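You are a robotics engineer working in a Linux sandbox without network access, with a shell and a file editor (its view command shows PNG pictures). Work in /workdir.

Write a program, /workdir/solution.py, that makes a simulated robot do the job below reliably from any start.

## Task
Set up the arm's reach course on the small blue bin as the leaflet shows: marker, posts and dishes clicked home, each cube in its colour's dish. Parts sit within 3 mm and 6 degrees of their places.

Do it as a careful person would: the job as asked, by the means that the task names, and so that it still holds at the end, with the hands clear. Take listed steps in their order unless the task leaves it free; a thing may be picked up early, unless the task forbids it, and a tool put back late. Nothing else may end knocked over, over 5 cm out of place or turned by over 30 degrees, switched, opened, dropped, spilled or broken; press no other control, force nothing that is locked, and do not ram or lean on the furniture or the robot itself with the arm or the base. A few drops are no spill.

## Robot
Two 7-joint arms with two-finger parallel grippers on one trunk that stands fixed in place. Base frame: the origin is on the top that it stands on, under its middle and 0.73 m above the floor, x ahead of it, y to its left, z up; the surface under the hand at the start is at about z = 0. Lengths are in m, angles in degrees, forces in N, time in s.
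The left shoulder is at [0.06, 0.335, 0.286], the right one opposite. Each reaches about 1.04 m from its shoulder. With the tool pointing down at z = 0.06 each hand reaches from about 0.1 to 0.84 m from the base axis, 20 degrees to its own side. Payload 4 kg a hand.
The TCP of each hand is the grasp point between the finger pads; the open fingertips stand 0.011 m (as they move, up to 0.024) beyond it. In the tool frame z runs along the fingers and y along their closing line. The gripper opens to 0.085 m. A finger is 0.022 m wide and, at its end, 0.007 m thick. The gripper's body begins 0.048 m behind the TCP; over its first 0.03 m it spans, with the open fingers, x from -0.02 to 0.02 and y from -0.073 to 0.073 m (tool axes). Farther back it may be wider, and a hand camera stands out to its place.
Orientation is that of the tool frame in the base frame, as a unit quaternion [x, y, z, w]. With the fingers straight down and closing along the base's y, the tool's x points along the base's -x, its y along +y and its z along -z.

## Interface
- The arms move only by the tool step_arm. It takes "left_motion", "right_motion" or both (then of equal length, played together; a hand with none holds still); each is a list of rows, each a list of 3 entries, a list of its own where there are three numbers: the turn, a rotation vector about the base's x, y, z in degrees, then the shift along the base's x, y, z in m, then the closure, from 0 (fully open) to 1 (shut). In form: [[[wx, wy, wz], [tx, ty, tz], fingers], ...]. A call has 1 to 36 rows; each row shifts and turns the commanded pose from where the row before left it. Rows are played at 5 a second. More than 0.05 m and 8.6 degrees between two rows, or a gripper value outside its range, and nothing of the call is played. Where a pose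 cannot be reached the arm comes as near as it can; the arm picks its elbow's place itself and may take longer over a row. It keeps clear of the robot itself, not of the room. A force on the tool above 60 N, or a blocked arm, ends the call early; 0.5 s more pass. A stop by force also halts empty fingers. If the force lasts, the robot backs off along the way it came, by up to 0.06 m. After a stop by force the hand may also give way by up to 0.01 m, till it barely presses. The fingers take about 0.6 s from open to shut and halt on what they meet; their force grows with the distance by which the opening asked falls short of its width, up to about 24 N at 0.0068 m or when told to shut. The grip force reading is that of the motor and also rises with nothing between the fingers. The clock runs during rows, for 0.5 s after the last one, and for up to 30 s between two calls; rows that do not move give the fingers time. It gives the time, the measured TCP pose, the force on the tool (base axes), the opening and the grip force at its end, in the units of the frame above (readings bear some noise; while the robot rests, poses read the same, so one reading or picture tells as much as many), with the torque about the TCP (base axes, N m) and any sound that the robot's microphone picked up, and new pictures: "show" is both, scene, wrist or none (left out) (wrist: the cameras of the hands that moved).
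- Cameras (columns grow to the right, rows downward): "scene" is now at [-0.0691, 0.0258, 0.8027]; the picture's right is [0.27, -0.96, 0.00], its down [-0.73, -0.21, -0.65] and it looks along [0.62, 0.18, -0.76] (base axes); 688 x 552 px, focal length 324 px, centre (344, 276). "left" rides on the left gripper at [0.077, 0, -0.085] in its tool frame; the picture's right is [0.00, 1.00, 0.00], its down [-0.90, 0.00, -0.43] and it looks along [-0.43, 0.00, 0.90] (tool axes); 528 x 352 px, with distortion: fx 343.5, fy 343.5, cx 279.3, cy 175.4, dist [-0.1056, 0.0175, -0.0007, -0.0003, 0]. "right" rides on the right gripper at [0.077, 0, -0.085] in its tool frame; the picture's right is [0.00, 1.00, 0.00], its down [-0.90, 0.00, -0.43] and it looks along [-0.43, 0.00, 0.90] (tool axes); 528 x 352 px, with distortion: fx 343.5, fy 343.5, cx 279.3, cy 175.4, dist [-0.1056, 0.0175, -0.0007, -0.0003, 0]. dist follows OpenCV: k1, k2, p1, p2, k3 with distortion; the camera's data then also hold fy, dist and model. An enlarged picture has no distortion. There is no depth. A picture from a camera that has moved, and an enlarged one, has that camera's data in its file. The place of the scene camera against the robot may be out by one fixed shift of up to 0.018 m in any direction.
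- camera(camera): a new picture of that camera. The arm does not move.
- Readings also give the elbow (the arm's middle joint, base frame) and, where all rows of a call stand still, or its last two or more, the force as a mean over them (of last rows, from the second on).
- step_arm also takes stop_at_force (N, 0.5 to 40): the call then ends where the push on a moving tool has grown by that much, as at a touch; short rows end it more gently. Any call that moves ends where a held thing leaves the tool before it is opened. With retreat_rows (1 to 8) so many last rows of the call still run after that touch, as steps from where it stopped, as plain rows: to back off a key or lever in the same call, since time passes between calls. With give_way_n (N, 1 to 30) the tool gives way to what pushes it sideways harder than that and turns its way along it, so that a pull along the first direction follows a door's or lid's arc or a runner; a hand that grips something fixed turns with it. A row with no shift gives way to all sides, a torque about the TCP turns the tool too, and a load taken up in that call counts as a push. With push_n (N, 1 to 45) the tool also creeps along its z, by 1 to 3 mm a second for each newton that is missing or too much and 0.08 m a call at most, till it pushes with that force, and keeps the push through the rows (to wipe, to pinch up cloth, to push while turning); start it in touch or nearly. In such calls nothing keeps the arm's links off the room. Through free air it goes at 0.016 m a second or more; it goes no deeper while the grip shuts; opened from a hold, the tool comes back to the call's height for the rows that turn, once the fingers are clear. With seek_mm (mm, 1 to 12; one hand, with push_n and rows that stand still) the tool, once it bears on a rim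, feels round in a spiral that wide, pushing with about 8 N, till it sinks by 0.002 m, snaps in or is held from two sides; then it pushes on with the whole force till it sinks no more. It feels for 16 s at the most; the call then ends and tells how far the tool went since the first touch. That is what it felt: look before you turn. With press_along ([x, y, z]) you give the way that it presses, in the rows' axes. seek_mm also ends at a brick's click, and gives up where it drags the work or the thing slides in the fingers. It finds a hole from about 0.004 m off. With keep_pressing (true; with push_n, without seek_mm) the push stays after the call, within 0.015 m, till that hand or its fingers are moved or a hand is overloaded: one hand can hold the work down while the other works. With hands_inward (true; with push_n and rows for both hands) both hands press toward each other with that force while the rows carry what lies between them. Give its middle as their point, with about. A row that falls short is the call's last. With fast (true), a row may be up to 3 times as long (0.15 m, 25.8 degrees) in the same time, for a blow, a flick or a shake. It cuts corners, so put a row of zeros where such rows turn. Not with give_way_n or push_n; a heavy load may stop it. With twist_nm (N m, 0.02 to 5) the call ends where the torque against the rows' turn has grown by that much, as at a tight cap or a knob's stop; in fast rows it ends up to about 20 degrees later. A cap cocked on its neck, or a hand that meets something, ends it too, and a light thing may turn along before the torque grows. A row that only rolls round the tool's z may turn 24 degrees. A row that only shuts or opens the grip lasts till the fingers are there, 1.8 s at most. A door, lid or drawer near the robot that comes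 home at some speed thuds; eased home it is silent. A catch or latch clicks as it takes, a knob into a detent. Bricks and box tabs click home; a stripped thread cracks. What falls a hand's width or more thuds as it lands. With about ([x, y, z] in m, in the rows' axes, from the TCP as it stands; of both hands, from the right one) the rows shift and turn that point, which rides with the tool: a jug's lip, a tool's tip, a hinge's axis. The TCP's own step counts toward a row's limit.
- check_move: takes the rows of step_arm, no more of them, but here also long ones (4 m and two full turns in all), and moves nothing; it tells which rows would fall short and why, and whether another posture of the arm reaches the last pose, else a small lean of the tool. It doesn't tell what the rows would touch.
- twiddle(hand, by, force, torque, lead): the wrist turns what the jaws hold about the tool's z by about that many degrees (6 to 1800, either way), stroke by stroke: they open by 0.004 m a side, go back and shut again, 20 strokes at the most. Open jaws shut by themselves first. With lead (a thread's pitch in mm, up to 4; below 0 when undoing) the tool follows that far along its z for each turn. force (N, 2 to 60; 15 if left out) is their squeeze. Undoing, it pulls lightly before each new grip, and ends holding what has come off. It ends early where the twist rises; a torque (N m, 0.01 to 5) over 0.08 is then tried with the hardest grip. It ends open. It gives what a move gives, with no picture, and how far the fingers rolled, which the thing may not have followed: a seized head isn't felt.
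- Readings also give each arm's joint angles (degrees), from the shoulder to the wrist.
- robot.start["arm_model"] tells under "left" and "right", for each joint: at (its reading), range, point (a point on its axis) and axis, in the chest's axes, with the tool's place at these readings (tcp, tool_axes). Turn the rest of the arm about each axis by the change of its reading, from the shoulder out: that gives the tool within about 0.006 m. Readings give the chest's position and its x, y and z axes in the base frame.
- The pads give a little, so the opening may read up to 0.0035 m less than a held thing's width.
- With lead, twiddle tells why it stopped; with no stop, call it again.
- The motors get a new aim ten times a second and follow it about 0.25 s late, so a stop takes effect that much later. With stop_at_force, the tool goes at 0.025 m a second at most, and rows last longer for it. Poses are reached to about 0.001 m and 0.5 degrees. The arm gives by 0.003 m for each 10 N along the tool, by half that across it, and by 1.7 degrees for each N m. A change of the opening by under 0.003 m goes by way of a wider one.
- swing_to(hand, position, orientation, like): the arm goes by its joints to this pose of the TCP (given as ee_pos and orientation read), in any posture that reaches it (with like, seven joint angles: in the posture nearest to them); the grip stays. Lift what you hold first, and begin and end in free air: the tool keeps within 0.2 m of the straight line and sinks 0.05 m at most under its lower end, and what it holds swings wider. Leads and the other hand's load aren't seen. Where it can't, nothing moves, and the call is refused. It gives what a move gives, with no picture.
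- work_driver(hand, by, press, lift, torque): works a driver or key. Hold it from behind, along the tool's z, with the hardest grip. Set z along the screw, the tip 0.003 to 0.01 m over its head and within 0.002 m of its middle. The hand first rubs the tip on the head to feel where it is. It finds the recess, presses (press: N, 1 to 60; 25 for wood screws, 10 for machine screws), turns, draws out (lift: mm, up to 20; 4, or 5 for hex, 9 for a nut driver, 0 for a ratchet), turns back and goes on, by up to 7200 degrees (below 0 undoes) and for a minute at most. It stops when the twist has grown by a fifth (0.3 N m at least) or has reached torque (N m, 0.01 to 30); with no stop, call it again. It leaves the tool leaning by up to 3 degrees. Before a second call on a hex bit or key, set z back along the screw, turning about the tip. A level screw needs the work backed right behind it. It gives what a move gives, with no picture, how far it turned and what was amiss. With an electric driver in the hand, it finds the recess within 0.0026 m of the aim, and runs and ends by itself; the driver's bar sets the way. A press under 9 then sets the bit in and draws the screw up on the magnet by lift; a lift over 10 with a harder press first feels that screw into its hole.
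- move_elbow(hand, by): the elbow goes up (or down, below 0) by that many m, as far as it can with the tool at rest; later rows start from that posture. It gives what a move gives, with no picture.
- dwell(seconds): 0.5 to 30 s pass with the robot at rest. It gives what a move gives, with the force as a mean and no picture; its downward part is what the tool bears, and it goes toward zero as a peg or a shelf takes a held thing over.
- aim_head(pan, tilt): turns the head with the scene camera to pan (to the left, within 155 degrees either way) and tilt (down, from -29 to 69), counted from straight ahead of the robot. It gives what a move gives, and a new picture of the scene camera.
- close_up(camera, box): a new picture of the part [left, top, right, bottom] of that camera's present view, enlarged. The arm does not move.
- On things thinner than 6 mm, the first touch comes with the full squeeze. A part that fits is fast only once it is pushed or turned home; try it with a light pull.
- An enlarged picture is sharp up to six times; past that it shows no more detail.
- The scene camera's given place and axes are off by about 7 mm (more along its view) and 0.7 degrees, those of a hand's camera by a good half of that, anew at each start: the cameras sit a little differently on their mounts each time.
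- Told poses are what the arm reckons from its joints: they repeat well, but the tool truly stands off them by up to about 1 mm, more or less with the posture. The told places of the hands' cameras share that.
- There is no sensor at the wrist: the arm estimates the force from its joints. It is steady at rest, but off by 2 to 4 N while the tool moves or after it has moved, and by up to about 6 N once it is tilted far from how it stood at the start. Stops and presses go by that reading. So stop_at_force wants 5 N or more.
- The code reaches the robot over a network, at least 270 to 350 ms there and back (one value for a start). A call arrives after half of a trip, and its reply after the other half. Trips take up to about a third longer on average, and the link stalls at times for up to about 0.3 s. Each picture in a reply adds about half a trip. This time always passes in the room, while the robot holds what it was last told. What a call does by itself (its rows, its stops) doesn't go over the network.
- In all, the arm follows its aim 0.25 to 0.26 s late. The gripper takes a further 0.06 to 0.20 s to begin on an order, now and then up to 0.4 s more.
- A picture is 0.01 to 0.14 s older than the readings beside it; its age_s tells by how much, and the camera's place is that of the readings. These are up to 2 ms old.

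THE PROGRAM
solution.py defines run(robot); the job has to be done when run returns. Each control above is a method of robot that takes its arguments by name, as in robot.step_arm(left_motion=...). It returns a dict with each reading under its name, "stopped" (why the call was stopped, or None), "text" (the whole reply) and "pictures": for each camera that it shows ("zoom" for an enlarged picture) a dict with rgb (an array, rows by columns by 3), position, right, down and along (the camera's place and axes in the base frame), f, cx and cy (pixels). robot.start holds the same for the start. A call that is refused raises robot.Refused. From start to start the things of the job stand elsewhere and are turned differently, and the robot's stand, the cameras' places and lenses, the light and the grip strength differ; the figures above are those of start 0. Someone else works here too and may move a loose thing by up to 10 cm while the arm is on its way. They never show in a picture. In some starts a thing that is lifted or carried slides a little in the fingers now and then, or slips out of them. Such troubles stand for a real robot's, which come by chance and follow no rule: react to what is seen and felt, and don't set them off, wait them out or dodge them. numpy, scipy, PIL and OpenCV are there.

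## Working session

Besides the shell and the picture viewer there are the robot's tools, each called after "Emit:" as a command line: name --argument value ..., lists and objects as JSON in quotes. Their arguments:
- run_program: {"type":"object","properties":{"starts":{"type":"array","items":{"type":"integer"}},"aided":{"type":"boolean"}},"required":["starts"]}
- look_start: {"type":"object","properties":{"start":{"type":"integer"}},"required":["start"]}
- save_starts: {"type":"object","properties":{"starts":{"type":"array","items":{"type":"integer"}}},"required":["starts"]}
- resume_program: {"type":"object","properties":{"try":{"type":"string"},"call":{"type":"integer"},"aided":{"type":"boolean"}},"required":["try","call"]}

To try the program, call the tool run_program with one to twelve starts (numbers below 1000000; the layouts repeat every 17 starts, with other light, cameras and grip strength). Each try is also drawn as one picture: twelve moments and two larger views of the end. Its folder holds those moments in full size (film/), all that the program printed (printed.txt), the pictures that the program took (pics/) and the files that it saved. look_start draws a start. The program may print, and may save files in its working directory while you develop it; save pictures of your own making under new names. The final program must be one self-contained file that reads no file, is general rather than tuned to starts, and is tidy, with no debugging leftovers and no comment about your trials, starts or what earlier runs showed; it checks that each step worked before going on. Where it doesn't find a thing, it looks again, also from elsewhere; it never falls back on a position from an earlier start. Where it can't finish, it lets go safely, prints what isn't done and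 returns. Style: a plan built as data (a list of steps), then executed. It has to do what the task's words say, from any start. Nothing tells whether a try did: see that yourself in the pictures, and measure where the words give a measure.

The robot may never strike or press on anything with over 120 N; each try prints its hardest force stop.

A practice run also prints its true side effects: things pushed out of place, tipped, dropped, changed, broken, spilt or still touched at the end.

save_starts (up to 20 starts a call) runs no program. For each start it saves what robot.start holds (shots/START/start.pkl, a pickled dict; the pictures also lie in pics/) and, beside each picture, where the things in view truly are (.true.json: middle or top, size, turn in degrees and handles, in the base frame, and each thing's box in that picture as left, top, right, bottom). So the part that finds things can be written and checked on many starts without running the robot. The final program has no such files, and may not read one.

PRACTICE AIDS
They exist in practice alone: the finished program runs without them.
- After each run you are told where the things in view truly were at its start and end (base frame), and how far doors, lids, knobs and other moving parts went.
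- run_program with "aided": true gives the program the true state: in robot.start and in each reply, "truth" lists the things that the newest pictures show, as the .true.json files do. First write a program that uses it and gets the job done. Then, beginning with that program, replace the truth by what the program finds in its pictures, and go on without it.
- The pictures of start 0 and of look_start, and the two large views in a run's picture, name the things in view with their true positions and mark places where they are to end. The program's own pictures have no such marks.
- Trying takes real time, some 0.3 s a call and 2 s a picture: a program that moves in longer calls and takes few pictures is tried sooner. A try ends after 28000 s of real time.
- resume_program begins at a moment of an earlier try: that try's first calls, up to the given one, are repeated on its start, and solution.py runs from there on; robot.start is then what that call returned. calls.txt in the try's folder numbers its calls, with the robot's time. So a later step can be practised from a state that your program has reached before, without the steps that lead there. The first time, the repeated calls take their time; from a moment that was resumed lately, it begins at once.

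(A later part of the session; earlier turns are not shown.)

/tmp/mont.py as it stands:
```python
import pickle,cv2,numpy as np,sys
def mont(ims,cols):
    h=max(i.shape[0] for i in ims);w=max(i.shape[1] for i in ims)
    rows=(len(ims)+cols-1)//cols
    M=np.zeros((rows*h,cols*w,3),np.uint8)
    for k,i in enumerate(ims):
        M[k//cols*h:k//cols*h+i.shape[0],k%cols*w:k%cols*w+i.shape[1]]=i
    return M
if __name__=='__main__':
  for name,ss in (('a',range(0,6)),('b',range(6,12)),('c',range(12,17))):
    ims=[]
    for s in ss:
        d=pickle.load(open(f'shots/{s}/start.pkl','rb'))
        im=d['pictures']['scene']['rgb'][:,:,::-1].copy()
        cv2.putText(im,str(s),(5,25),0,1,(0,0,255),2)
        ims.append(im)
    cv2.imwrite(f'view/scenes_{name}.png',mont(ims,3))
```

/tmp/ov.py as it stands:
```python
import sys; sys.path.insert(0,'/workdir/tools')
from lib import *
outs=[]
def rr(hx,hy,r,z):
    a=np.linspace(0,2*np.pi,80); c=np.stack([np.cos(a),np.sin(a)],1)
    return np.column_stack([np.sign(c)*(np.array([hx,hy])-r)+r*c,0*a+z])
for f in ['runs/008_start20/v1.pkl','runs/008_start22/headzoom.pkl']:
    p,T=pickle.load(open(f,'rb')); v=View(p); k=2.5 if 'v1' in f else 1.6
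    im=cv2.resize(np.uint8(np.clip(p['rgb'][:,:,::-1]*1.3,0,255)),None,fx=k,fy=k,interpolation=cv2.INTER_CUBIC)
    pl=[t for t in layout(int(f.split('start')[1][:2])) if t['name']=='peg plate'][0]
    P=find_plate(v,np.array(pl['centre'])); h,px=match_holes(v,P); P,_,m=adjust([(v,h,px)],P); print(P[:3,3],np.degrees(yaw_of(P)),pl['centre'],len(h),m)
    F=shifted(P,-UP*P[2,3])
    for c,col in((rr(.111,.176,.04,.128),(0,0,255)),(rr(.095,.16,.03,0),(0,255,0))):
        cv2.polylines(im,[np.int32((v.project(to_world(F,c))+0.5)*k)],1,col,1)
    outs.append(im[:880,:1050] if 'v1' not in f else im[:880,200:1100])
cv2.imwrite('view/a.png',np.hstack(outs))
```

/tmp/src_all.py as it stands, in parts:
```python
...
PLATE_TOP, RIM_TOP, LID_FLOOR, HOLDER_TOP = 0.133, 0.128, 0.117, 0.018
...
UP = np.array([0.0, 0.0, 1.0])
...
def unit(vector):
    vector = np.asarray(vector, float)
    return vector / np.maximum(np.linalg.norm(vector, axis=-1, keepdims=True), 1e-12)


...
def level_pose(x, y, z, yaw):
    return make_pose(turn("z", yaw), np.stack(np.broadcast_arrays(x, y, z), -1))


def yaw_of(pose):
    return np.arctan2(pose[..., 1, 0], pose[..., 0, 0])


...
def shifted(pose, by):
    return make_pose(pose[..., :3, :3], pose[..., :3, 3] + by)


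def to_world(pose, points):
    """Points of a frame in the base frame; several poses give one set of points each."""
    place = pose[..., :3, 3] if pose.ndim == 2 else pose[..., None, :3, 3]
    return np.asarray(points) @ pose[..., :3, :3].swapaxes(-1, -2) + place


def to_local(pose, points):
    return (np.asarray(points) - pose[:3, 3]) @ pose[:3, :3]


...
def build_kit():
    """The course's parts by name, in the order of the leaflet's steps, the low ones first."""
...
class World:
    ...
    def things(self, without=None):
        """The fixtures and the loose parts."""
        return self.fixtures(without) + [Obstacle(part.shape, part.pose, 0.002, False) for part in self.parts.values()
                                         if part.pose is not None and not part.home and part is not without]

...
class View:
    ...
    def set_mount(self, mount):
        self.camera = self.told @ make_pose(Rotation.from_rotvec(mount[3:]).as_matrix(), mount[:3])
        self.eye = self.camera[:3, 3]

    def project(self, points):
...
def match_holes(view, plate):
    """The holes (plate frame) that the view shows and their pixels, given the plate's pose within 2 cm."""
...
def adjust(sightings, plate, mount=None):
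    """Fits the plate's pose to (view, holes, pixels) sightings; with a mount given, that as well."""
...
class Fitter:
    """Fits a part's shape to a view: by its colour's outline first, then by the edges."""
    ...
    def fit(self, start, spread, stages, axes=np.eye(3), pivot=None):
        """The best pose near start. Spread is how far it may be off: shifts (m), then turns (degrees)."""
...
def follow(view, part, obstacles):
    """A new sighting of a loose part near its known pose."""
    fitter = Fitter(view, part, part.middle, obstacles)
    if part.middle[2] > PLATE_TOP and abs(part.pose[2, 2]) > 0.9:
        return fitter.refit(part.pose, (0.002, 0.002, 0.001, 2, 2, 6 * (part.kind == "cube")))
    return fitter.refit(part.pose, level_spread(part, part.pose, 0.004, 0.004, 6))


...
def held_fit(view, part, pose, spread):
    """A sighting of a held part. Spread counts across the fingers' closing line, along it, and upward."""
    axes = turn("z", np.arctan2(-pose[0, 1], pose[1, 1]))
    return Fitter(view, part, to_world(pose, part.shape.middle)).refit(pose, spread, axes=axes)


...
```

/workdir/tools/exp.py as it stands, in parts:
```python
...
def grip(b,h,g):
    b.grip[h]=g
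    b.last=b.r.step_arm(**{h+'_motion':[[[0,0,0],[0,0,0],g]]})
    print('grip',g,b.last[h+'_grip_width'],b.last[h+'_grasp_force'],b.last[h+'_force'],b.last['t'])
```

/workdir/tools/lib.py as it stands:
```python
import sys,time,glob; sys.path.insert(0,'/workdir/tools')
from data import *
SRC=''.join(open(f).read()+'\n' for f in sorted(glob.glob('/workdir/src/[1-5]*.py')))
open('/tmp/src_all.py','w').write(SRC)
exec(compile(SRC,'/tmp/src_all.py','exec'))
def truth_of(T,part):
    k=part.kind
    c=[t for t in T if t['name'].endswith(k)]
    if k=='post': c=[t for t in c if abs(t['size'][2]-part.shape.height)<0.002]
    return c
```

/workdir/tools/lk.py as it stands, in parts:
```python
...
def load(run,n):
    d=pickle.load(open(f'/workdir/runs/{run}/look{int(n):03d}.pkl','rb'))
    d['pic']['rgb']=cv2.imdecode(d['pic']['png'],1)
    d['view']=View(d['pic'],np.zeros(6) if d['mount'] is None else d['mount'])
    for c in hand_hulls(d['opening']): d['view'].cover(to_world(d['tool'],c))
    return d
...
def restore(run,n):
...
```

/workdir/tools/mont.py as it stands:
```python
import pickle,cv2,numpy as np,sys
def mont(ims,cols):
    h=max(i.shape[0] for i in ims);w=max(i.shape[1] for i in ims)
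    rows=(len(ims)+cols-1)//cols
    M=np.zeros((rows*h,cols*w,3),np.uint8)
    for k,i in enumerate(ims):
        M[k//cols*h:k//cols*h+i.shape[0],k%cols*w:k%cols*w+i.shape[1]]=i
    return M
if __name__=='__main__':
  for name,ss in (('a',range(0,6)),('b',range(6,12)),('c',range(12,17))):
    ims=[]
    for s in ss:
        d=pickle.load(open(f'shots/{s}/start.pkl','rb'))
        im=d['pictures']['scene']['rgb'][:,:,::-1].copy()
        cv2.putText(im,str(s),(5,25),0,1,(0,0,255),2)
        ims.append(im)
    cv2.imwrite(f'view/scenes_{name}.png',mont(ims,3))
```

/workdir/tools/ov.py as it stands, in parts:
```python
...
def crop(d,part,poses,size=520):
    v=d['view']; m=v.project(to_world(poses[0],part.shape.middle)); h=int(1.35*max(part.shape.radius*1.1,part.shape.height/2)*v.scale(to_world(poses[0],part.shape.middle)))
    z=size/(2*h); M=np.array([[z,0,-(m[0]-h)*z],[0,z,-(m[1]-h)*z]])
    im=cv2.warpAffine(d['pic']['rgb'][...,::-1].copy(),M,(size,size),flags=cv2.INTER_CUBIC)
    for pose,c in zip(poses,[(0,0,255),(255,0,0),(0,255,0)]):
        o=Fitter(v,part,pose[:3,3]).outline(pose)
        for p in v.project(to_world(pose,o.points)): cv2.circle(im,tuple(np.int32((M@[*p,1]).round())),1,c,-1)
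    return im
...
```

View /tmp/a.png

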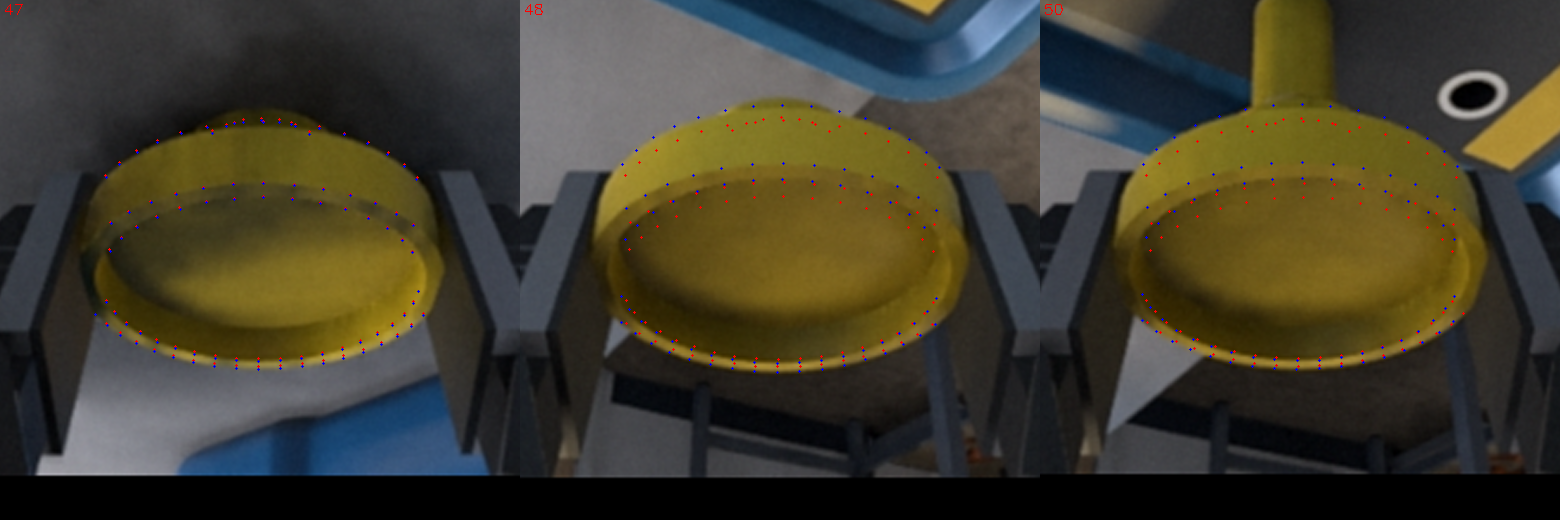

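```bash
cd /workdir && cat > tools/t_hand.py <<'E'
import sys; sys.path.insert(0,'/workdir/tools')
from lk import *
K=build_kit()
for run in sys.argv[1:]:
    ref=None; prev=None; cnt=0
    for f in sorted(glob.glob(f'/workdir/runs/{run}/look*.pkl')):
        n=int(f[-7:-4]); d=pickle.load(open(f,'rb'))
        if not d['held']: ref=None; continue
        if ref is not None and cnt>=4: continue
        d=load(run,n); part=K[d['held']]
        if ref is None: grip=d['grip']; cnt=0
        cnt+=1
        pose=d['tool']@grip
        c=to_world(pose,[0,0,part.shape.height/2]); T=truth_of(d['truth'],part)
        if not T: continue
        t=min(T,key=lambda t:np.linalg.norm(c-t['centre']))
        s=held_fit(d['view'],part,pose,(0.004,0.0015,0.004,0,6*(part.kind=='dish'),0))
        e=to_local(pose,to_world(s.pose,[0,0,part.shape.height/2]))-[0,0,part.shape.height/2]; tr=to_local(pose,t['centre'])-[0,0,part.shape.height/2]
        ti=np.degrees(np.arctan2(*(np.linalg.inv(pose)@s.pose)[[0,2],2]))
        lean=np.degrees(np.arctan2(grip[0,2],-grip[2,2]))
        if ref is None: ref=(e,tr,s.score,ti); print(f"\n{run[4:]:8s}{n:3d} {d['held']:12s} L{lean:3.0f} s{s.score:.2f} e({e[0]*1e3:4.1f},{e[2]*1e3:4.1f}) t({tr[0]*1e3:4.1f},{tr[2]*1e3:4.1f})",end=' |')
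        else:
            de=(e-ref[0])*1e3; dt=(tr-ref[1])*1e3
            print(f" s{s.score:.2f} d({de[0]:4.1f},{de[2]:4.1f},{ti-ref[3]:2.0f}) t({dt[0]:4.1f},{dt[2]:4.1f},{t['tilt']})",end=' |')
E
(OMP_NUM_THREADS=1 python3 tools/t_hand.py 011_start44 011_start0 011_start35 > /tmp/o1 2>&1 &  OMP_NUM_THREADS=1 python3 tools/t_hand.py 010_start0 010_start1 010_start6 010_start12 009_start2 > /tmp/o2 2>&1; wait); cat /tmp/o1 | cut -c1-190
```

```text
start44  11 start marker L 50 s0.38 e( 1.9, 1.3) t(-0.0, 6.2) | s0.29 d(-2.9,-1.2, 0) t( 1.3,-1.4,0) | s0.12 d(-2.8,-1.1,-0) t( 1.2,-1.1,0) |
start44  16 start marker L -0 s0.71 e( 0.2, 0.2) t(-1.3, 0.0) | s0.67 d(-2.4,-1.3,-0) t(-0.8,-2.6,0) | s0.68 d(-1.9,-1.5,-0) t(-0.6,-2.5,0) | s0.79 d(-3.4, 1.4, 0) t(-1.0,-3.2,0) |
start44  24 yellow post  L-10 s0.76 e( 0.8, 0.2) t(-1.9,-0.0) | s0.75 d(-0.4, 0.3,-0) t( 0.1,-0.2,1) | s0.78 d( 0.2,-0.4, 0) t(-0.1, 0.3,0) | s0.88 d(-0.9, 0.4,-0) t( 1.1,-0.7,0) |
start44  31 green post   L  0 s0.71 e(-0.1, 1.1) t(-1.0, 0.0) | s0.87 d( 0.5,-1.1, 0) t( 0.1,-0.4,0) | s0.91 d( 0.1,-0.9,-0) t(-0.5, 0.8,0) | s0.86 d( 0.5,-1.4,-0) t(-0.5,-0.3,0) |
start44  39 orange post  L-20 s0.60 e(-1.3, 1.3) t(-2.7,-0.0) | s0.68 d( 1.7,-2.1,-0) t( 0.0,-0.4,1) | s0.72 d( 1.9,-1.9,-0) t( 0.5,-0.1,0) |
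start44  45 pink post    L  0 s0.75 e( 0.1, 1.8) t(-0.8,-0.0) | s0.67 d(-0.6, 0.2,-0) t( 0.1, 0.1,0) | s0.72 d(-0.6, 0.6, 0) t(-0.0,-0.1,0) |
start44  53 yellow dish  L  0 s0.91 e(-0.4, 2.6) t(-0.8, 0.0) | s0.91 d(-0.1,-0.1, 0) t(-1.1, 1.0,1) | s0.93 d( 0.3, 0.0, 0) t( 0.0, 1.0,2) |
start44  59 green dish   L  0 s0.93 e(-0.0, 2.2) t(-0.8, 0.0) | s0.80 d( 0.0,-4.0, 2) t(-0.2,-0.6,0) | s0.78 d( 0.8,-3.3, 2) t(-0.6, 1.0,0) | s0.76 d( 0.5,-3.6, 2) t(-0.4,-0.1,0) |
start44  67 orange dish  L-10 s0.92 e(-0.4, 1.8) t(-1.4, 0.0) | s0.89 d(-0.3, 0.0,-0) t(-1.0, 0.3,0) | s0.89 d(-0.1, 0.3,-0) t(-0.1, 0.6,0) |
start44  73 pink dish    L 10 s0.88 e( 0.1, 2.5) t(-0.5,-0.0) | s0.93 d( 0.6,-0.5,-0) t( 0.4,-0.2,0) | s0.90 d( 0.3,-0.1,-0) t( 0.5, 0.6,0) |
start44  79 yellow cube  L 10 s0.93 e(-0.0, 0.2) t(-0.5, 0.5) | s0.93 d(-0.2, 0.2, 0) t(-1.0, 0.2,0) | s0.94 d(-0.1,-0.0, 0) t(-0.5, 0.4,0) |
start44  85 green cube   L  0 s0.78 e( 0.1, 0.2) t(-1.8, 0.5) | s0.89 d(-2.3,-0.9, 0) t( 0.1,-3.7,1) | s0.88 d(-1.7,-1.1, 0) t(-0.4,-3.2,1) |
start44  91 orange cube  L 10 s0.96 e( 0.1, 0.5) t(-0.4, 0.5) | s0.93 d(-0.9,-1.2,-0) t(-0.8,-1.7,0) | s0.91 d(-0.7,-1.3,-0) t(-0.3,-2.0,0) | s0.93 d(-0.3,-0.8,-0) t(-0.1,-1.9,0) |
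start44  99 orange cube  L 10 s0.87 e( 0.2, 0.4) t(-0.1,-0.0) |
start44 103 pink cube    L  0 s1.00 e( 0.6, 0.7) t(-0.4, 0.5) | s1.00 d(-1.0,-3.8,-0) t(-0.3,-5.3,0) | s1.00 d(-0.7,-3.4, 0) t(-0.6,-4.7,0) | s1.00 d(-0.8,-3.6, 0) t(-0.7,-4.7,0) |
start0   12 start marker L  0 s0.61 e( 0.1,-0.4) t(-0.9,-0.0) | s0.63 d( 0.1, 0.3, 0) t( 0.4, 0.6,1) | s0.70 d(-4.7, 7.9, 0) t( 0.2, 1.1,2) |
start0   18 yellow post  L 30 s0.88 e(-0.1,-0.1) t(-0.8,-0.0) | s0.85 d(-0.1,-0.4,-0) t( 0.5, 0.1,0) | s0.84 d(-0.2, 0.0, 0) t( 0.3,-0.7,0) |
start0   24 green post   L 10 s0.65 e( 0.9,-1.7) t(-0.0, 0.0) | s0.79 d(-0.3, 1.2,-0) t( 0.5, 0.1,0) | s0.87 d(-0.9, 0.8, 0) t(-0.3,-0.1,0) |
start0   30 orange post  L 20 s0.89 e(-0.0, 0.0) t(-0.4,-0.0) | s0.92 d( 0.5, 0.0, 0) t( 0.5, 0.9,0) | s0.90 d( 0.6, 0.1, 0) t( 1.2, 0.1,0) | s0.90 d(-0.0, 0.1,-0) t( 0.2, 0.1,0) |
start0   40 pink post    L  0 s0.84 e( 1.0,-0.6) t(-0.2, 0.0) | s0.89 d( 0.4,-0.0,-0) t( 0.8,-0.0,0) | s0.91 d(-0.3, 0.1,-0) t( 0.4, 0.7,0) |
start0   46 yellow dish  L  0 s0.95 e( 0.1, 0.3) t(-1.3, 0.0) | s0.97 d(-0.7,-0.0,-0) t( 0.1, 0.7,0) | s0.96 d( 0.1,-0.2,-0) t( 0.3,-0.4,0) |
start0   52 green dish   L 10 s0.99 e(-0.0, 0.7) t(-0.9,-0.0) | s0.93 d( 0.2, 0.3,-1) t(-0.0, 0.3,0) | s0.94 d(-0.1, 0.2,-0) t(-0.4, 0.2,0) |
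start0   58 orange dish  L-20 s0.87 e( 0.4, 0.2) t(-1.4,-0.0) | s0.81 d(-0.3,-0.4, 0) t( 0.5,-0.1,0) | s0.80 d( 0.2, 0.3, 0) t( 0.3, 0.8,0) |
start0   64 pink dish    L 10 s0.98 e( 0.1, 0.6) t(-1.2, 0.0) | s0.88 d(-0.1,-0.0,-0) t( 0.2,-0.2,0) | s0.91 d(-0.0, 0.7,-0) t( 0.7, 0.3,0) |
start0   70 yellow cube  L 30 s0.98 e(-0.2, 1.3) t(-0.6, 0.5) | s0.90 d(-0.1,-0.0, 0) t( 0.1,-0.6,0) | s0.92 d(-0.2,-1.0,-0) t(-0.1, 0.4,0) |
start0   76 green cube   L -0 s0.82 e(-0.4,-0.8) t(-1.5, 0.5) | s0.73 d(-0.3,-0.0, 0) t( 0.0,-0.9,0) | s0.79 d(-0.1, 0.5, 0) t( 0.3,-0.1,0) |
start0   82 orange cube  L 30 s0.91 e(-0.3,-0.8) t(-0.4, 0.5) | s0.87 d(-1.0,-0.2,-0) t(-0.3,-3.8,2) | s0.79 d(-0.9, 0.0, 0) t(-0.4,-3.3,2) | s1.00 d(-0.9,-0.4, 0) t(-0.1,-3.4,2) |
start0   89 pink cube    L 20 s0.96 e( 0.7,-1.2) t( 0.5, 0.5) | s0.96 d( 0.1, 0.1, 0) t( 0.3,-1.0,0) | s0.95 d( 0.1, 0.4, 0) t( 0.2,-0.1,0) |
start35  17 start marker L 30 s0.73 e(-1.6,-0.7) t(-1.4,-0.0) | s0.74 d(-0.3, 0.2, 0) t( 1.0,-0.2,1) | s0.75 d(-0.5, 0.3,-0) t( 0.2, 0.4,1) |
start35  23 yellow post  L 20 s0.86 e( 0.6,-1.9) t( 0.9,-0.0) | s0.88 d(-0.1, 1.1, 0) t( 0.7,-0.6,1) | s0.83 d(-0.3, 1.1,-0) t( 0.3,-0.3,0) |
start35  29 green post   L-30 s0.71 e(-0.0, 0.3) t(-0.9,-0.0) | s0.83 d( 0.0, 1.3, 0) t(-0.1, 1.1,0) | s0.91 d( 0.8, 0.2, 0) t( 0.1,-0.2,0) |
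start35  35 orange post  L 20 s0.74 e( 0.2,-1.2) t( 0.6, 0.0) | s0.89 d(-0.4, 0.6, 0) t( 0.1, 1.4,1) | s0.89 d(-1.0, 0.5,-0) t(-0.2,-0.0,1) |
start35  41 pink post    L 20 s0.83 e(-0.1,-0.6) t( 1.3,-0.0) | s0.86 d(-0.8,-0.4, 0) t(-0.2,-1.3,0) | s0.85 d(-1.5, 0.5, 0) t(-1.0,-0.9,0) |
start35  47 yellow dish  L-20 s0.83 e( 0.6, 0.0) t(-1.3,-0.0) | s0.86 d(-2.5, 0.9,-3) t(-3.4, 1.7,2) | s0.85 d(-2.0, 0.6,-3) t(-2.2, 1.4,2) | s0.85 d(-2.4, 0.6,-3) t(-2.8, 1.3,2) |
start35  71 yellow dish  L  0 s0.36 e( 0.6,-2.4) t(-1.2,-0.0) | s0.91 d(-1.0, 2.6,-2) t(-0.8, 0.0,1) | s0.91 d(-0.5, 2.6,-2) t(-0.1,-0.1,1) |
start35  77 green dish   L 20 s0.92 e( 0.1, 0.6) t(-0.9, 0.0) | s0.94 d(-0.8, 0.3, 1) t( 0.2, 0.3,0) | s0.93 d( 0.4, 0.7, 1) t( 0.4, 0.8,1) |
start35  86 orange dish  L -0 s0.95 e( 0.0, 0.4) t(-0.4,-0.0) | s0.93 d( 0.1,-0.2,-0) t(-1.4,-0.2,0) | s0.96 d( 0.3, 0.5,-0) t(-0.2, 0.6,0) |
start35  92 pink dish    L-10 s0.92 e( 0.3, 0.5) t(-1.1,-0.0) |
start35  96 pink dish    L-20 s0.71 e( 0.4, 0.3) t(-1.2,-0.0) | s0.78 d( 0.2,-0.3,-0) t( 0.4,-0.5,1) | s0.84 d(-0.0, 0.2,-0) t( 0.6,-0.0,0) |
start35 102 yellow cube  L 40 s0.93 e(-0.0, 0.0) t(-1.2, 0.5) | s1.00 d( 0.0, 0.9,-0) t( 0.9,-0.0,0) | s0.93 d( 0.2, 0.8, 0) t( 0.4,-0.4,0) |
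start35 108 green cube   L -0 s0.96 e( 0.5,-0.5) t(-0.2, 0.5) | s0.96 d(-0.0, 0.0, 0) t(-0.5,-0.7,0) | s0.96 d( 0.1, 0.0, 0) t(-0.1, 0.4,0) |
start35 114 orange cube  L  0 s0.98 e( 1.0,-1.6) t(-0.9, 0.5) | s0.87 d(-0.3,-0.1,-0) t(-0.2,-0.9,0) | s0.98 d( 0.1, 0.3, 0) t( 0.3,-0.5,0) |
start35 120 pink cube    L -0 s0.88 e( 3.5,-3.0) t( 1.5, 0.5) | s0.88 d(-1.2, 2.8, 0) t(-0.6,-0.2,0) | s1.00 d(-1.2, 2.1, 0) t(-0.7,-0.3,0) |
```

```bash
grep -E "dish" /tmp/o2 | cut -c1-170; echo; grep -E "post|marker" /tmp/o2 | awk '{print}' | grep -E "t\( ?-?[0-9.]+,-[2-9]" | cut -c1-190
```

```text
start0   53 yellow dish  L -0 s0.86 e( 0.0, 0.6) t( 0.3,-0.0) | s0.90 d( 0.1, 0.0, 0) t( 0.8, 0.3,1) | s0.89 d( 0.6, 0.7, 0) t( 0.2, 0.8,1) |
start0   59 green dish   L-20 s0.88 e( 0.6,-0.2) t( 0.0, 0.0) | s0.81 d( 0.0, 0.3, 0) t( 0.1,-0.3,1) | s0.87 d(-0.3, 0.5,-0) t(-0.8, 0.4,1) |
start0   65 orange dish  L-10 s0.84 e( 0.3, 0.2) t(-0.3, 0.0) | s0.90 d( 0.2,-0.2,-0) t( 0.2,-0.1,0) | s0.88 d( 0.4, 0.3,-0) t( 0.3, 0.6,0) | s0.92 d( 0.1, 0.2,-0) t( 0.2
start0   72 orange dish  L -0 s0.91 e( 0.2, 0.5) t(-0.4,-0.0) | s0.90 d(-0.6,-0.2,-0) t(-0.6, 0.3,0) | s0.97 d(-0.1, 0.2,-0) t( 0.2, 0.5,0) | s0.95 d( 0.5, 1.2,-10) t( 1.
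start0   79 orange dish  L  0 s0.97 e( 0.1, 0.5) t( 0.3, 0.0) | s0.95 d( 0.3, 0.1,-0) t(-0.1, 0.1,0) | s0.95 d(-0.2, 0.2,-0) t(-0.1,-0.1,0) | s0.97 d( 0.2, 0.3,-1) t( 0.8
start0   86 orange dish  L  0 s0.95 e( 0.1, 0.7) t( 0.2,-0.0) | s0.93 d(-0.4,-0.6, 0) t( 0.1, 0.2,0) | s0.95 d(-0.2,-0.0, 0) t( 0.2, 0.5,0) | s0.95 d(-0.5, 0.1,-1) t(-0.2
start0   93 orange dish  L  0 s0.93 e(-0.2, 0.5) t(-0.2, 0.0) | s0.94 d(-0.8,-0.6,-0) t( 0.3,-0.2,0) | s0.97 d(-0.4, 0.4,-0) t(-0.4,-0.1,0) | s0.95 d(-0.3, 0.1,-1) t( 0.0
start0  100 pink dish    L 10 s0.91 e(-0.0, 0.9) t(-0.6,-0.0) | s0.90 d(-0.6,-0.4, 0) t( 0.3,-0.1,1) | s0.88 d(-0.4,-0.1,-0) t(-0.1,-0.1,1) |
start1   67 yellow dish  L-10 s0.90 e( 0.4,-0.4) t(-1.5,-0.0) | s0.89 d(-0.6,-0.9, 0) t( 0.7,-0.4,0) | s0.95 d(-0.5, 0.2,-0) t( 0.5, 0.6,0) | s0.27 d( 1.2, 2.5, 3) t( 2.3
start1   74 yellow dish  L -0 s0.98 e( 0.5,-0.2) t( 0.6,-0.0) | s0.91 d( 0.7, 0.0,-0) t(-0.1, 0.6,0) | s0.95 d( 0.4,-0.3,-0) t(-0.5, 0.3,0) |
start1   80 green dish   L 20 s0.98 e( 0.4,-0.7) t(-0.2, 0.0) | s0.99 d(-0.6, 0.4, 1) t(-0.0,-0.7,0) | s0.99 d(-0.6, 0.3, 1) t( 0.0,-0.4,0) |
start1   86 orange dish  L 10 s0.95 e( 0.3,-0.2) t(-0.8, 0.0) | s0.93 d(-0.2,-0.3,-0) t( 0.9, 0.3,1) | s0.94 d(-0.1, 0.1,-0) t( 0.8, 0.1,1) |
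start1   92 pink dish    L  0 s0.95 e( 0.5,-0.4) t(-0.3,-0.0) | s0.98 d(-0.0, 0.0, 0) t(-0.2,-0.1,0) | s0.90 d( 0.2, 0.5, 0) t( 0.8, 0.4,0) | s0.45 d( 6.1, 8.3,10) t( 7.2
start6   50 yellow dish  L-10 s0.94 e( 0.7,-0.3) t(-0.2, 0.0) | s0.94 d(-0.4, 0.2, 0) t(-0.2,-0.0,0) | s0.92 d(-0.2, 0.4, 0) t(-0.7, 0.1,0) |
start6   56 green dish   L-10 s0.84 e( 0.3,-0.3) t(-0.4,-0.0) | s0.93 d(-0.4,-0.1, 0) t(-0.4,-0.3,0) | s0.96 d(-0.2, 0.4, 0) t(-0.4,-0.2,0) | s0.94 d( 0.1, 0.5,-2) t( 0.5
start6   63 green dish   L -0 s0.95 e( 0.2,-0.4) t(-0.3, 0.0) | s0.97 d(-0.0, 0.1,-0) t(-0.3,-0.2,0) | s0.99 d(-0.4, 1.0,-0) t(-0.3, 1.1,0) | s0.97 d(-0.4, 0.5,-0) t( 0.2
start6   70 green dish   L -0 s0.91 e( 0.3,-0.1) t(-0.5,-0.0) | s0.94 d( 0.1, 1.3,-0) t( 1.0, 1.6,1) | s0.95 d(-0.8, 0.2,-0) t(-0.2, 0.8,1) | s0.94 d(-0.7, 0.5,-0) t(-0.6
start6   78 orange dish  L -0 s0.92 e( 0.1, 0.2) t(-0.5, 0.0) | s0.91 d(-0.3,-0.5,-0) t(-0.1,-0.3,1) | s0.92 d(-0.1,-0.0,-0) t( 0.4, 0.6,1) | s0.96 d( 0.0, 0.2,-3) t( 0.2
start6   85 orange dish  L  0 s0.96 e( 0.0,-0.2) t(-0.5, 0.0) | s1.00 d(-0.2, 0.1, 0) t( 0.6, 0.4,0) | s0.99 d(-0.4, 0.6,-0) t( 0.4,-0.2,0) | s1.00 d(-0.3, 0.5,-0) t( 1.1
start6   92 orange dish  L  0 s0.97 e(-0.1, 0.1) t(-0.3,-0.0) | s0.98 d( 0.3, 0.9, 0) t(-0.0, 1.2,1) | s0.97 d(-0.1, 0.5, 0) t( 0.1, 0.4,0) | s0.97 d( 0.1, 0.4,-1) t( 0.2
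start6   99 orange dish  L -0 s0.95 e(-0.2,-0.2) t(-0.8,-0.0) | s0.97 d( 0.3,-0.3, 0) t( 0.8,-0.6,0) | s0.96 d(-0.0, 0.4,-0) t( 0.4, 0.5,0) | s0.94 d( 0.3, 0.5,-4) t( 0.4
start6  106 orange dish  L  0 s0.98 e( 0.3,-0.1) t( 0.4, 0.0) | s0.95 d( 0.3, 0.2,-0) t( 0.0,-0.2,0) | s0.96 d(-0.3, 0.7, 0) t(-0.5, 0.9,0) | s0.96 d(-0.1, 0.3,-1) t(-0.8
start6  113 pink dish    L  0 s0.86 e( 0.2, 0.0) t(-0.5, 0.0) | s0.94 d(-0.4,-0.4, 0) t(-0.1, 0.5,1) | s0.94 d(-0.2, 0.2, 0) t( 0.1, 0.2,1) | s0.71 d( 0.5, 5.5,-17) t( 5.
start6  121 pink dish    L  0 s0.89 e( 0.4,-0.1) t(-0.5, 0.0) | s0.95 d(-0.2, 0.1, 0) t( 0.3, 0.4,0) | s0.95 d(-0.2,-0.1, 0) t(-0.1, 0.4,0) | s0.92 d(-0.0, 0.4, 0) t( 0.1
start12  46 yellow dish  L-10 s0.92 e( 0.5,-0.4) t( 0.2, 0.0) | s0.85 d(-0.5, 0.1, 0) t( 0.0,-0.6,0) | s0.86 d(-0.2, 0.5, 0) t(-0.2, 0.1,0) |
start12  52 green dish   L 10 s0.93 e( 0.2,-0.0) t( 0.3,-0.0) | s0.97 d(-0.3,-0.1, 0) t( 0.3,-0.4,0) | s0.97 d(-0.9, 0.2, 0) t(-0.4,-0.8,0) |
start12  58 orange dish  L -0 s0.96 e( 0.3,-0.0) t( 0.0,-0.0) | s0.91 d(-0.7,-0.2,-0) t(-0.7, 0.3,0) | s0.89 d(-0.2,-0.1,-0) t( 0.1, 0.8,0) | s0.92 d(-0.1,-0.1,-0) t( 0.5
start12  65 orange dish  L  0 s1.00 e( 0.2,-0.3) t( 0.4, 0.0) | s0.95 d( 0.2,-0.0,-0) t( 0.1,-0.3,0) | s0.94 d( 0.3, 0.1,-0) t(-0.3, 0.3,0) | s0.92 d( 0.3, 0.5,-0) t( 0.1
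start12  72 orange dish  L -0 s0.96 e( 0.4,-0.1) t( 0.8, 0.0) | s0.94 d( 0.0,-0.2,-0) t(-0.1,-0.3,1) | s0.91 d(-0.2, 0.3,-0) t(-0.8, 0.1,1) | s0.91 d( 0.0,-0.0,-0) t(-0.8
start12  79 orange dish  L  0 s0.99 e( 0.0,-0.1) t( 0.5, 0.0) | s0.88 d(-0.2,-0.1,-0) t(-0.1,-0.4,0) | s0.92 d(-0.0,-0.2, 0) t(-0.1,-0.2,0) | s0.92 d( 0.1,-0.3,-0) t(-0.4
start12  86 orange dish  L -0 s0.99 e(-0.1,-0.2) t( 0.8,-0.0) | s0.95 d( 0.6,-0.2,-0) t(-0.1,-0.0,0) | s0.94 d( 0.3, 0.5,-0) t(-0.6, 0.7,0) |
start12  92 pink dish    L-10 s0.92 e( 0.3,-0.2) t( 0.7,-0.0) | s0.93 d(-0.5, 0.2,-0) t(-0.9, 0.3,0) | s0.85 d(-0.2, 0.6,-1) t(-0.6, 0.4,0) | s0.84 d(-0.3, 0.4,-1) t(-0.3
start12  99 pink dish    L -0 s0.91 e( 0.3, 0.3) t( 0.3,-0.0) | s0.91 d(-0.4,-0.3, 0) t(-0.4, 0.3,1) | s0.88 d(-0.2,-0.4, 0) t(-0.1, 0.1,2) | s0.86 d(-0.3,-0.2,-0) t(-0.3
start12 106 pink dish    L  0 s0.72 e( 1.0,-3.2) t(-0.5,-0.0) | s0.96 d(-0.8, 3.1,-2) t( 1.0, 0.3,0) | s0.88 d(-0.8, 3.2,-2) t( 0.3, 0.4,0) | s0.86 d(-0.9, 3.2,-2) t( 0.7
start12 113 pink dish    L  0 s0.67 e( 0.7,-2.6) t(-0.4, 0.0) | s0.93 d(-0.9, 2.4,-2) t( 0.3,-0.0,0) | s0.89 d(-0.9, 2.5,-3) t( 0.1, 0.5,0) | s0.89 d(-1.1, 2.6,-3) t( 0.6
start12 120 pink dish    L  0 s0.70 e( 0.7,-2.7) t(-0.7,-0.0) | s0.96 d(-1.1, 3.1,-2) t( 1.0, 0.2,1) | s0.92 d(-1.2, 3.2,-2) t( 0.8, 0.3,1) | s0.91 d(-1.1, 2.7,-2) t( 0.4
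start2   36 yellow dish  L-10 s0.85 e(-0.5, 0.1) t(-1.0,-0.2) | s0.87 d( 0.2, 0.4, 0) t( 0.2, 0.4,1) |
start2   41 green dish   L 20 s0.98 e(-0.4, 0.9) t(-0.9, 0.2) | s0.99 d(-0.2,-0.1, 0) t( 0.1,-0.6,2) |
start2   46 orange dish  L  0 s0.78 e( 1.2,-2.9) t(-0.9, 0.1) | s0.96 d(-0.8, 3.5,-2) t( 0.9, 0.1,1) |
start2   51 pink dish    L 10 s0.91 e(-0.3, 0.8) t(-0.5,-0.5) | s0.92 d( 0.1, 0.3, 0) t(-0.1, 0.4,2) |

start12  34 orange post  L 20 s0.91 e(-0.1,-0.3) t( 1.0,-0.0) | s0.87 d(-0.0,-1.4, 0) t(-0.5,-2.4,0) | s0.89 d(-0.3,-0.8, 0) t( 0.1,-1.5,0) |
```

```bash
cd /workdir && cat > /tmp/t1.py <<'E'
import sys; sys.path.insert(0,'/workdir/tools')
from ov import *
ims=[]
for n in (9,10,11):
    J,d=restore('011_start44',n); part=J.world.parts['start marker']
    pose=part.pose if n<11 else d['tool']@d['grip']
    t=truth_of(d['truth'],part)[0]; tp=shifted(pose,t['centre']-to_world(pose,[0,0,.015]))
    f=Fitter(d['view'],part,part.middle)
    for st,nm in((pose,'est'),(tp,'true')):
        s=f.fit(st,(.004,.004,.002,0,0,6),Fitter.STAGES)
        print(n,nm,round(s.score,2),((to_world(s.pose,[0,0,.015])-t['centre'])*1e3).round(1),np.degrees(np.arctan2(s.pose[1,2],s.pose[0,2])).round(),t)
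    ims.append(crop(d,part,[pose,tp,s.pose]))
cv2.imwrite('/tmp/a.png',mont(ims,3))
E
OMP_NUM_THREADS=1 python3 /tmp/t1.py
```

```text
9 est 0.82 [2.  0.5 1.9] -140.0 {'name': 'start marker', 'centre': [0.439, 0.032, 0.016], 'size': [0.032, 0.032, 0.03], 'yaw': 130.0, 'tilt': 90, 'foot_top_z': [-0.003, 0.035]}
9 true 0.82 [2.1 0.6 1.8] -141.0 {'name': 'start marker', 'centre': [0.439, 0.032, 0.016], 'size': [0.032, 0.032, 0.03], 'yaw': 130.0, 'tilt': 90, 'foot_top_z': [-0.003, 0.035]}
10 est 0.77 [2.8 0.2 2.1] -140.0 {'name': 'start marker', 'centre': [0.439, 0.032, 0.016], 'size': [0.032, 0.032, 0.03], 'yaw': 130.0, 'tilt': 90, 'foot_top_z': [-0.003, 0.035]}
10 true 0.78 [2.7 0.1 2.1] -140.0 {'name': 'start marker', 'centre': [0.439, 0.032, 0.016], 'size': [0.032, 0.032, 0.03], 'yaw': 130.0, 'tilt': 90, 'foot_top_z': [-0.003, 0.035]}
11 est 0.41 [3.9 0.4 2.5] -140.0 {'name': 'start marker', 'centre': [0.439, 0.032, 0.016], 'size': [0.032, 0.032, 0.03], 'yaw': 130.0, 'tilt': 90, 'foot_top_z': [-0.003, 0.035]}
11 true 0.41 [3.7 0.2 2.5] -140.0 {'name': 'start marker', 'centre': [0.439, 0.032, 0.016], 'size': [0.032, 0.032, 0.03], 'yaw': 130.0, 'tilt': 90, 'foot_top_z': [-0.003, 0.035]}
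```

View /tmp/a.png

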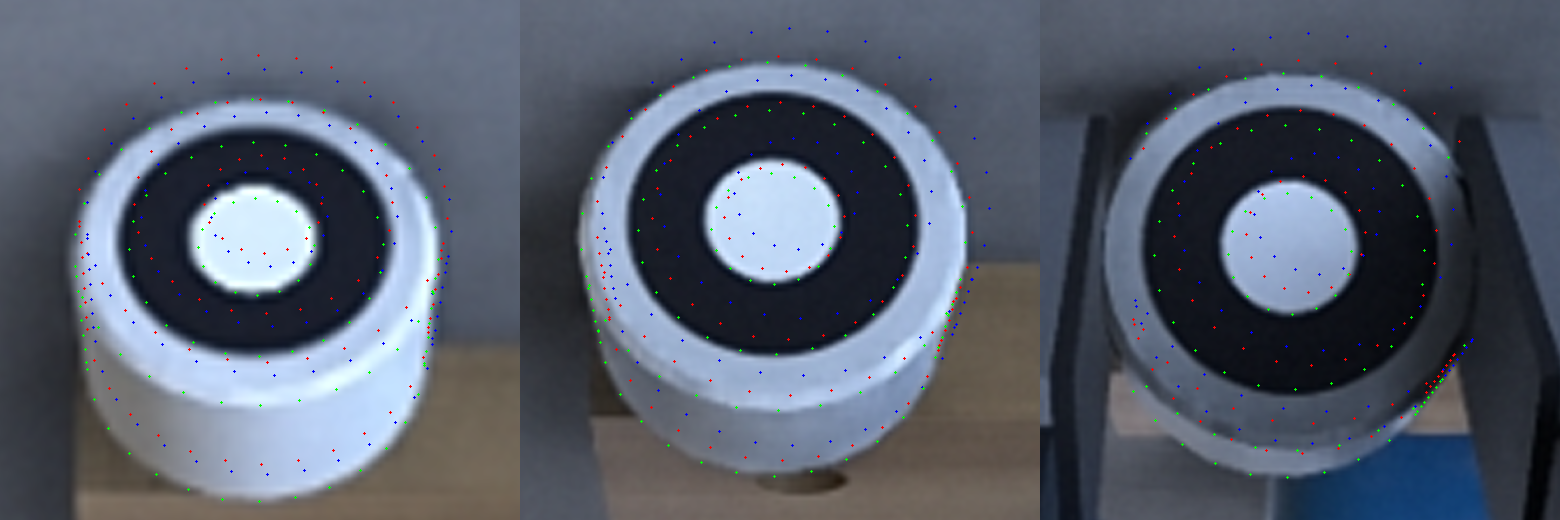

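```bash
cd /workdir && cat > tools/t_mount.py <<'E'
import sys,re; sys.path.insert(0,'/workdir/tools')
from lk import *
def setm(view,m):
    view.set_mount(m[:6]); view.camera=shifted(view.camera,-m[6]*UP); view.eye=view.camera[:3,3]
def adj(sightings, plate, lw):
    def misfit(values):
        pose = level_pose(*values[:2],PLATE_TOP,values[2]); errors=[values[3:] / ([0.01]*3+[0.02]*3+[lw])]
        for view, holes, pixels in sightings:
            setm(view,values[3:]); errors.append((view.project(to_world(pose, holes)) - pixels).ravel() / 0.4)
        return np.concatenate(errors)
    v=least_squares(misfit,np.concatenate([plate[:2,3],[yaw_of(plate)],np.zeros(7)]),x_scale=0.001).x
    return v, 0.4*np.median(np.abs(misfit(v)))
for run in sys.argv[1:]:
    L=open(f'/workdir/runs/{run}/log.txt').read().split('\n')
    k=[i for i,l in enumerate(L) if 'calibrated left' in l]
    ns=[int(l.split('look')[1][:3]) for l in L[k[0]-4:k[0]] if '  look' in l]
    ds=[load(run,n) for n in ns]; plate=ds[-1]['plate']
    S=[(d['view'],*match_holes(d['view'],plate)) for d in ds]
    mounts={}
    for nm,lw in (('pin',1e-6),('half',.00025),('free',.002)):
        v,mf=adj(S,plate,lw); mounts[nm]=v[3:]; print(run,nm,v[:2].round(4),(v[3:6]*1e3).round(1),np.degrees(v[6:9]).round(2),round(v[9]*1e3,1),round(mf,2))
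    res={m:{'aim':[], 'hand':[], 'dz':[], 'plate':[]} for m in mounts}; name=None
    for i,l in enumerate(L):
        if ' move ' in l: name=' '.join(l.split()[2:4])
        if ('   aim ok' in l or '   noted' in l or '   plate True' in l) and '  look' in L[i-1]:
            J,d=restore(run,int(L[i-1].split('look')[1][:3])); part=J.world.parts[name]
            if d['side']!='left': continue
            for m,mt in mounts.items():
                setm(d['view'],mt); fw=unit(d['tool'][:3,0]*(1,1,0))
                if 'plate' in l:
                    T=[t for t in d['truth'] if t['name']=='peg plate']; h,px=match_holes(d['view'],d['plate'])
                    if not T or len(h)<3: continue
                    p,_,mf=adjust([(d['view'],h,px)],d['plate']); e=(to_world(p,[0,-.003,0])-T[0]['centre'])*1e3
                    res[m]['plate'].append([e@fw,e@d['tool'][:3,1],mf]); continue
                if 'aim' in l: s=follow(d['view'],part,J.world.things(without=part))
                else:
                    s=held_fit(d['view'],part,d['tool']@d['grip'],(0.003,0.002,0,0,0,0))
                c=to_world(s.pose,[0,0,part.shape.height/2]); t=min(truth_of(d['truth'],part) or [{'centre':[9,9,9]}],key=lambda t:np.linalg.norm(c-t['centre']))
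                e=(c-t['centre'])*1e3
                if np.linalg.norm(e)<12: res[m]['aim' if 'aim' in l else 'hand'].append([e@fw,e@d['tool'][:3,1],s.score])
    for m in mounts: print('   ',m,*[f"{k} m{np.mean(v,0).round(2)} sd{np.std(v,0)[:2].round(2)} mx{np.abs(v).max(0)[:2].round(1)}" for k,v in res[m].items() if v])
E
(OMP_NUM_THREADS=1 python3 tools/t_mount.py 011_start44 011_start0 > /tmp/o1 2>&1 &  OMP_NUM_THREADS=1 python3 tools/t_mount.py 011_start35 010_start6  > /tmp/o2 2>&1; wait); cat /tmp/o1 /tmp/o2
```

```text
011_start44 pin [0.5202 0.2998] [-5.4  4.9  0.3] [ 0.38  0.45 -0.8 ] 0.0 0.42
011_start44 half [0.52   0.3002] [-6.3  5.4 -1.4] [0.48 0.46 0.27] 1.9 0.21
011_start44 free [0.52   0.3003] [-6.7  5.6 -2.2] [0.54 0.46 0.8 ] 2.9 0.16
    pin aim m[-1.21  0.53  0.93] sd[1.21 0.53] mx[5.9 1.6] hand m[-1.22  0.81  0.79] sd[1.76 0.68] mx[7.3 2. ] plate m[-0.6   0.4   0.09] sd[1.07 0.88] mx[2.9 1.9]
    half aim m[-0.39 -0.23  0.92] sd[0.61 0.55] mx[2.5 1.6] hand m[-0.47 -0.26  0.8 ] sd[1.13 0.73] mx[4.5 1.7] plate m[-0.03  0.36  0.12] sd[0.37 0.37] mx[0.6 1.2]
    free aim m[ 0.03 -0.6   0.92] sd[0.46 0.61] mx[1.  2.2] hand m[-0.14 -0.72  0.79] sd[0.77 0.67] mx[2.7 2. ] plate m[0.26 0.33 0.13] sd[0.76 0.82] mx[2.1 1.8]
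011_start0 pin [0.5898 0.2296] [ 3.9  0.8 -1. ] [-0.17  0.06 -0.5 ] 0.0 0.22
011_start0 half [0.5898 0.2296] [ 2.8  1.3 -1.7] [-0.09  0.32 -0.69] 0.7 0.11
011_start0 free [0.5898 0.2296] [ 2.5  1.4 -1.8] [-0.08  0.38 -0.74] 0.9 0.13
    pin aim m[-0.33  0.8   0.91] sd[0.53 0.6 ] mx[1.1 2. ] hand m[-0.24  0.64  0.84] sd[0.58 0.46] mx[1.1 1.5] plate m[-0.57  0.27  0.06] sd[0.44 0.61] mx[1.7 1.8]
    half aim m[-0.38  0.45  0.92] sd[0.46 0.58] mx[1.  1.5] hand m[-0.36  0.21  0.85] sd[0.47 0.44] mx[1. 1.] plate m[-0.47  0.18  0.06] sd[0.61 0.71] mx[1.7 2. ]
    free aim m[-0.39  0.36  0.92] sd[0.47 0.58] mx[1.  1.4] hand m[-0.4   0.12  0.84] sd[0.44 0.48] mx[1.  0.9] plate m[-0.44  0.16  0.06] sd[0.67 0.74] mx[1.7 2.1]
011_start35 pin [0.5897 0.2302] [-0.5 -1.2 -2.5] [ 0.41  0.28 -0.49] 0.0 0.11
011_start35 half [0.5897 0.2302] [-0.6 -0.9 -3. ] [ 0.47  0.28 -0.27] 0.6 0.07
011_start35 free [0.5896 0.2303] [-0.6 -0.7 -3.2] [ 0.5   0.27 -0.15] 0.9 0.05
    pin aim m[-0.5  -0.04  0.92] sd[0.42 0.5 ] mx[1.1 1.2] hand m[-0.55  0.4   0.81] sd[0.71 0.45] mx[1.3 1.4] plate m[-0.58 -0.96  0.08] sd[0.64 0.55] mx[1.9 2. ]
    half aim m[-0.35 -0.19  0.92] sd[0.43 0.49] mx[1. 1.] hand m[-0.4   0.26  0.81] sd[0.74 0.42] mx[1.5 1.2] plate m[-0.46 -0.95  0.06] sd[0.57 0.46] mx[1.6 1.8]
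    free aim m[-0.28 -0.27  0.92] sd[0.47 0.49] mx[1.1 0.9] hand m[-0.32  0.19  0.81] sd[0.8  0.39] mx[1.8 1.1] plate m[-0.4  -0.94  0.05] sd[0.55 0.44] mx[1.5 1.7]
010_start6 pin [0.5899 0.2292] [  0.7  -1.7 -10.6] [-0.41 -0.11 -0.79] 0.0 0.18
010_start6 half [0.5899 0.2292] [ -0.1  -1.3 -11.1] [-0.35  0.05 -0.76] 0.6 0.16
010_start6 free [0.5899 0.2292] [ -0.4  -1.2 -11.3] [-0.33  0.09 -0.75] 0.7 0.15
    pin aim m[0.07 0.94 0.89] sd[0.61 0.66] mx[1.7 2. ] hand m[0.3  1.24 0.83] sd[0.43 0.62] mx[1.3 2.3] plate m[0.03 0.51 0.1 ] sd[0.87 0.64] mx[1.9 2.5]
    half aim m[0.16 0.59 0.89] sd[0.62 0.64] mx[1.9 1.6] hand m[0.34 0.78 0.84] sd[0.45 0.65] mx[1.3 1.9] plate m[0.16 0.32 0.08] sd[0.86 0.61] mx[1.8 2.2]
    free aim m[0.18 0.5  0.89] sd[0.63 0.64] mx[2.  1.4] hand m[0.35 0.66 0.83] sd[0.46 0.65] mx[1.3 1.8] plate m[0.2  0.28 0.08] sd[0.86 0.61] mx[1.9 2.1]
```

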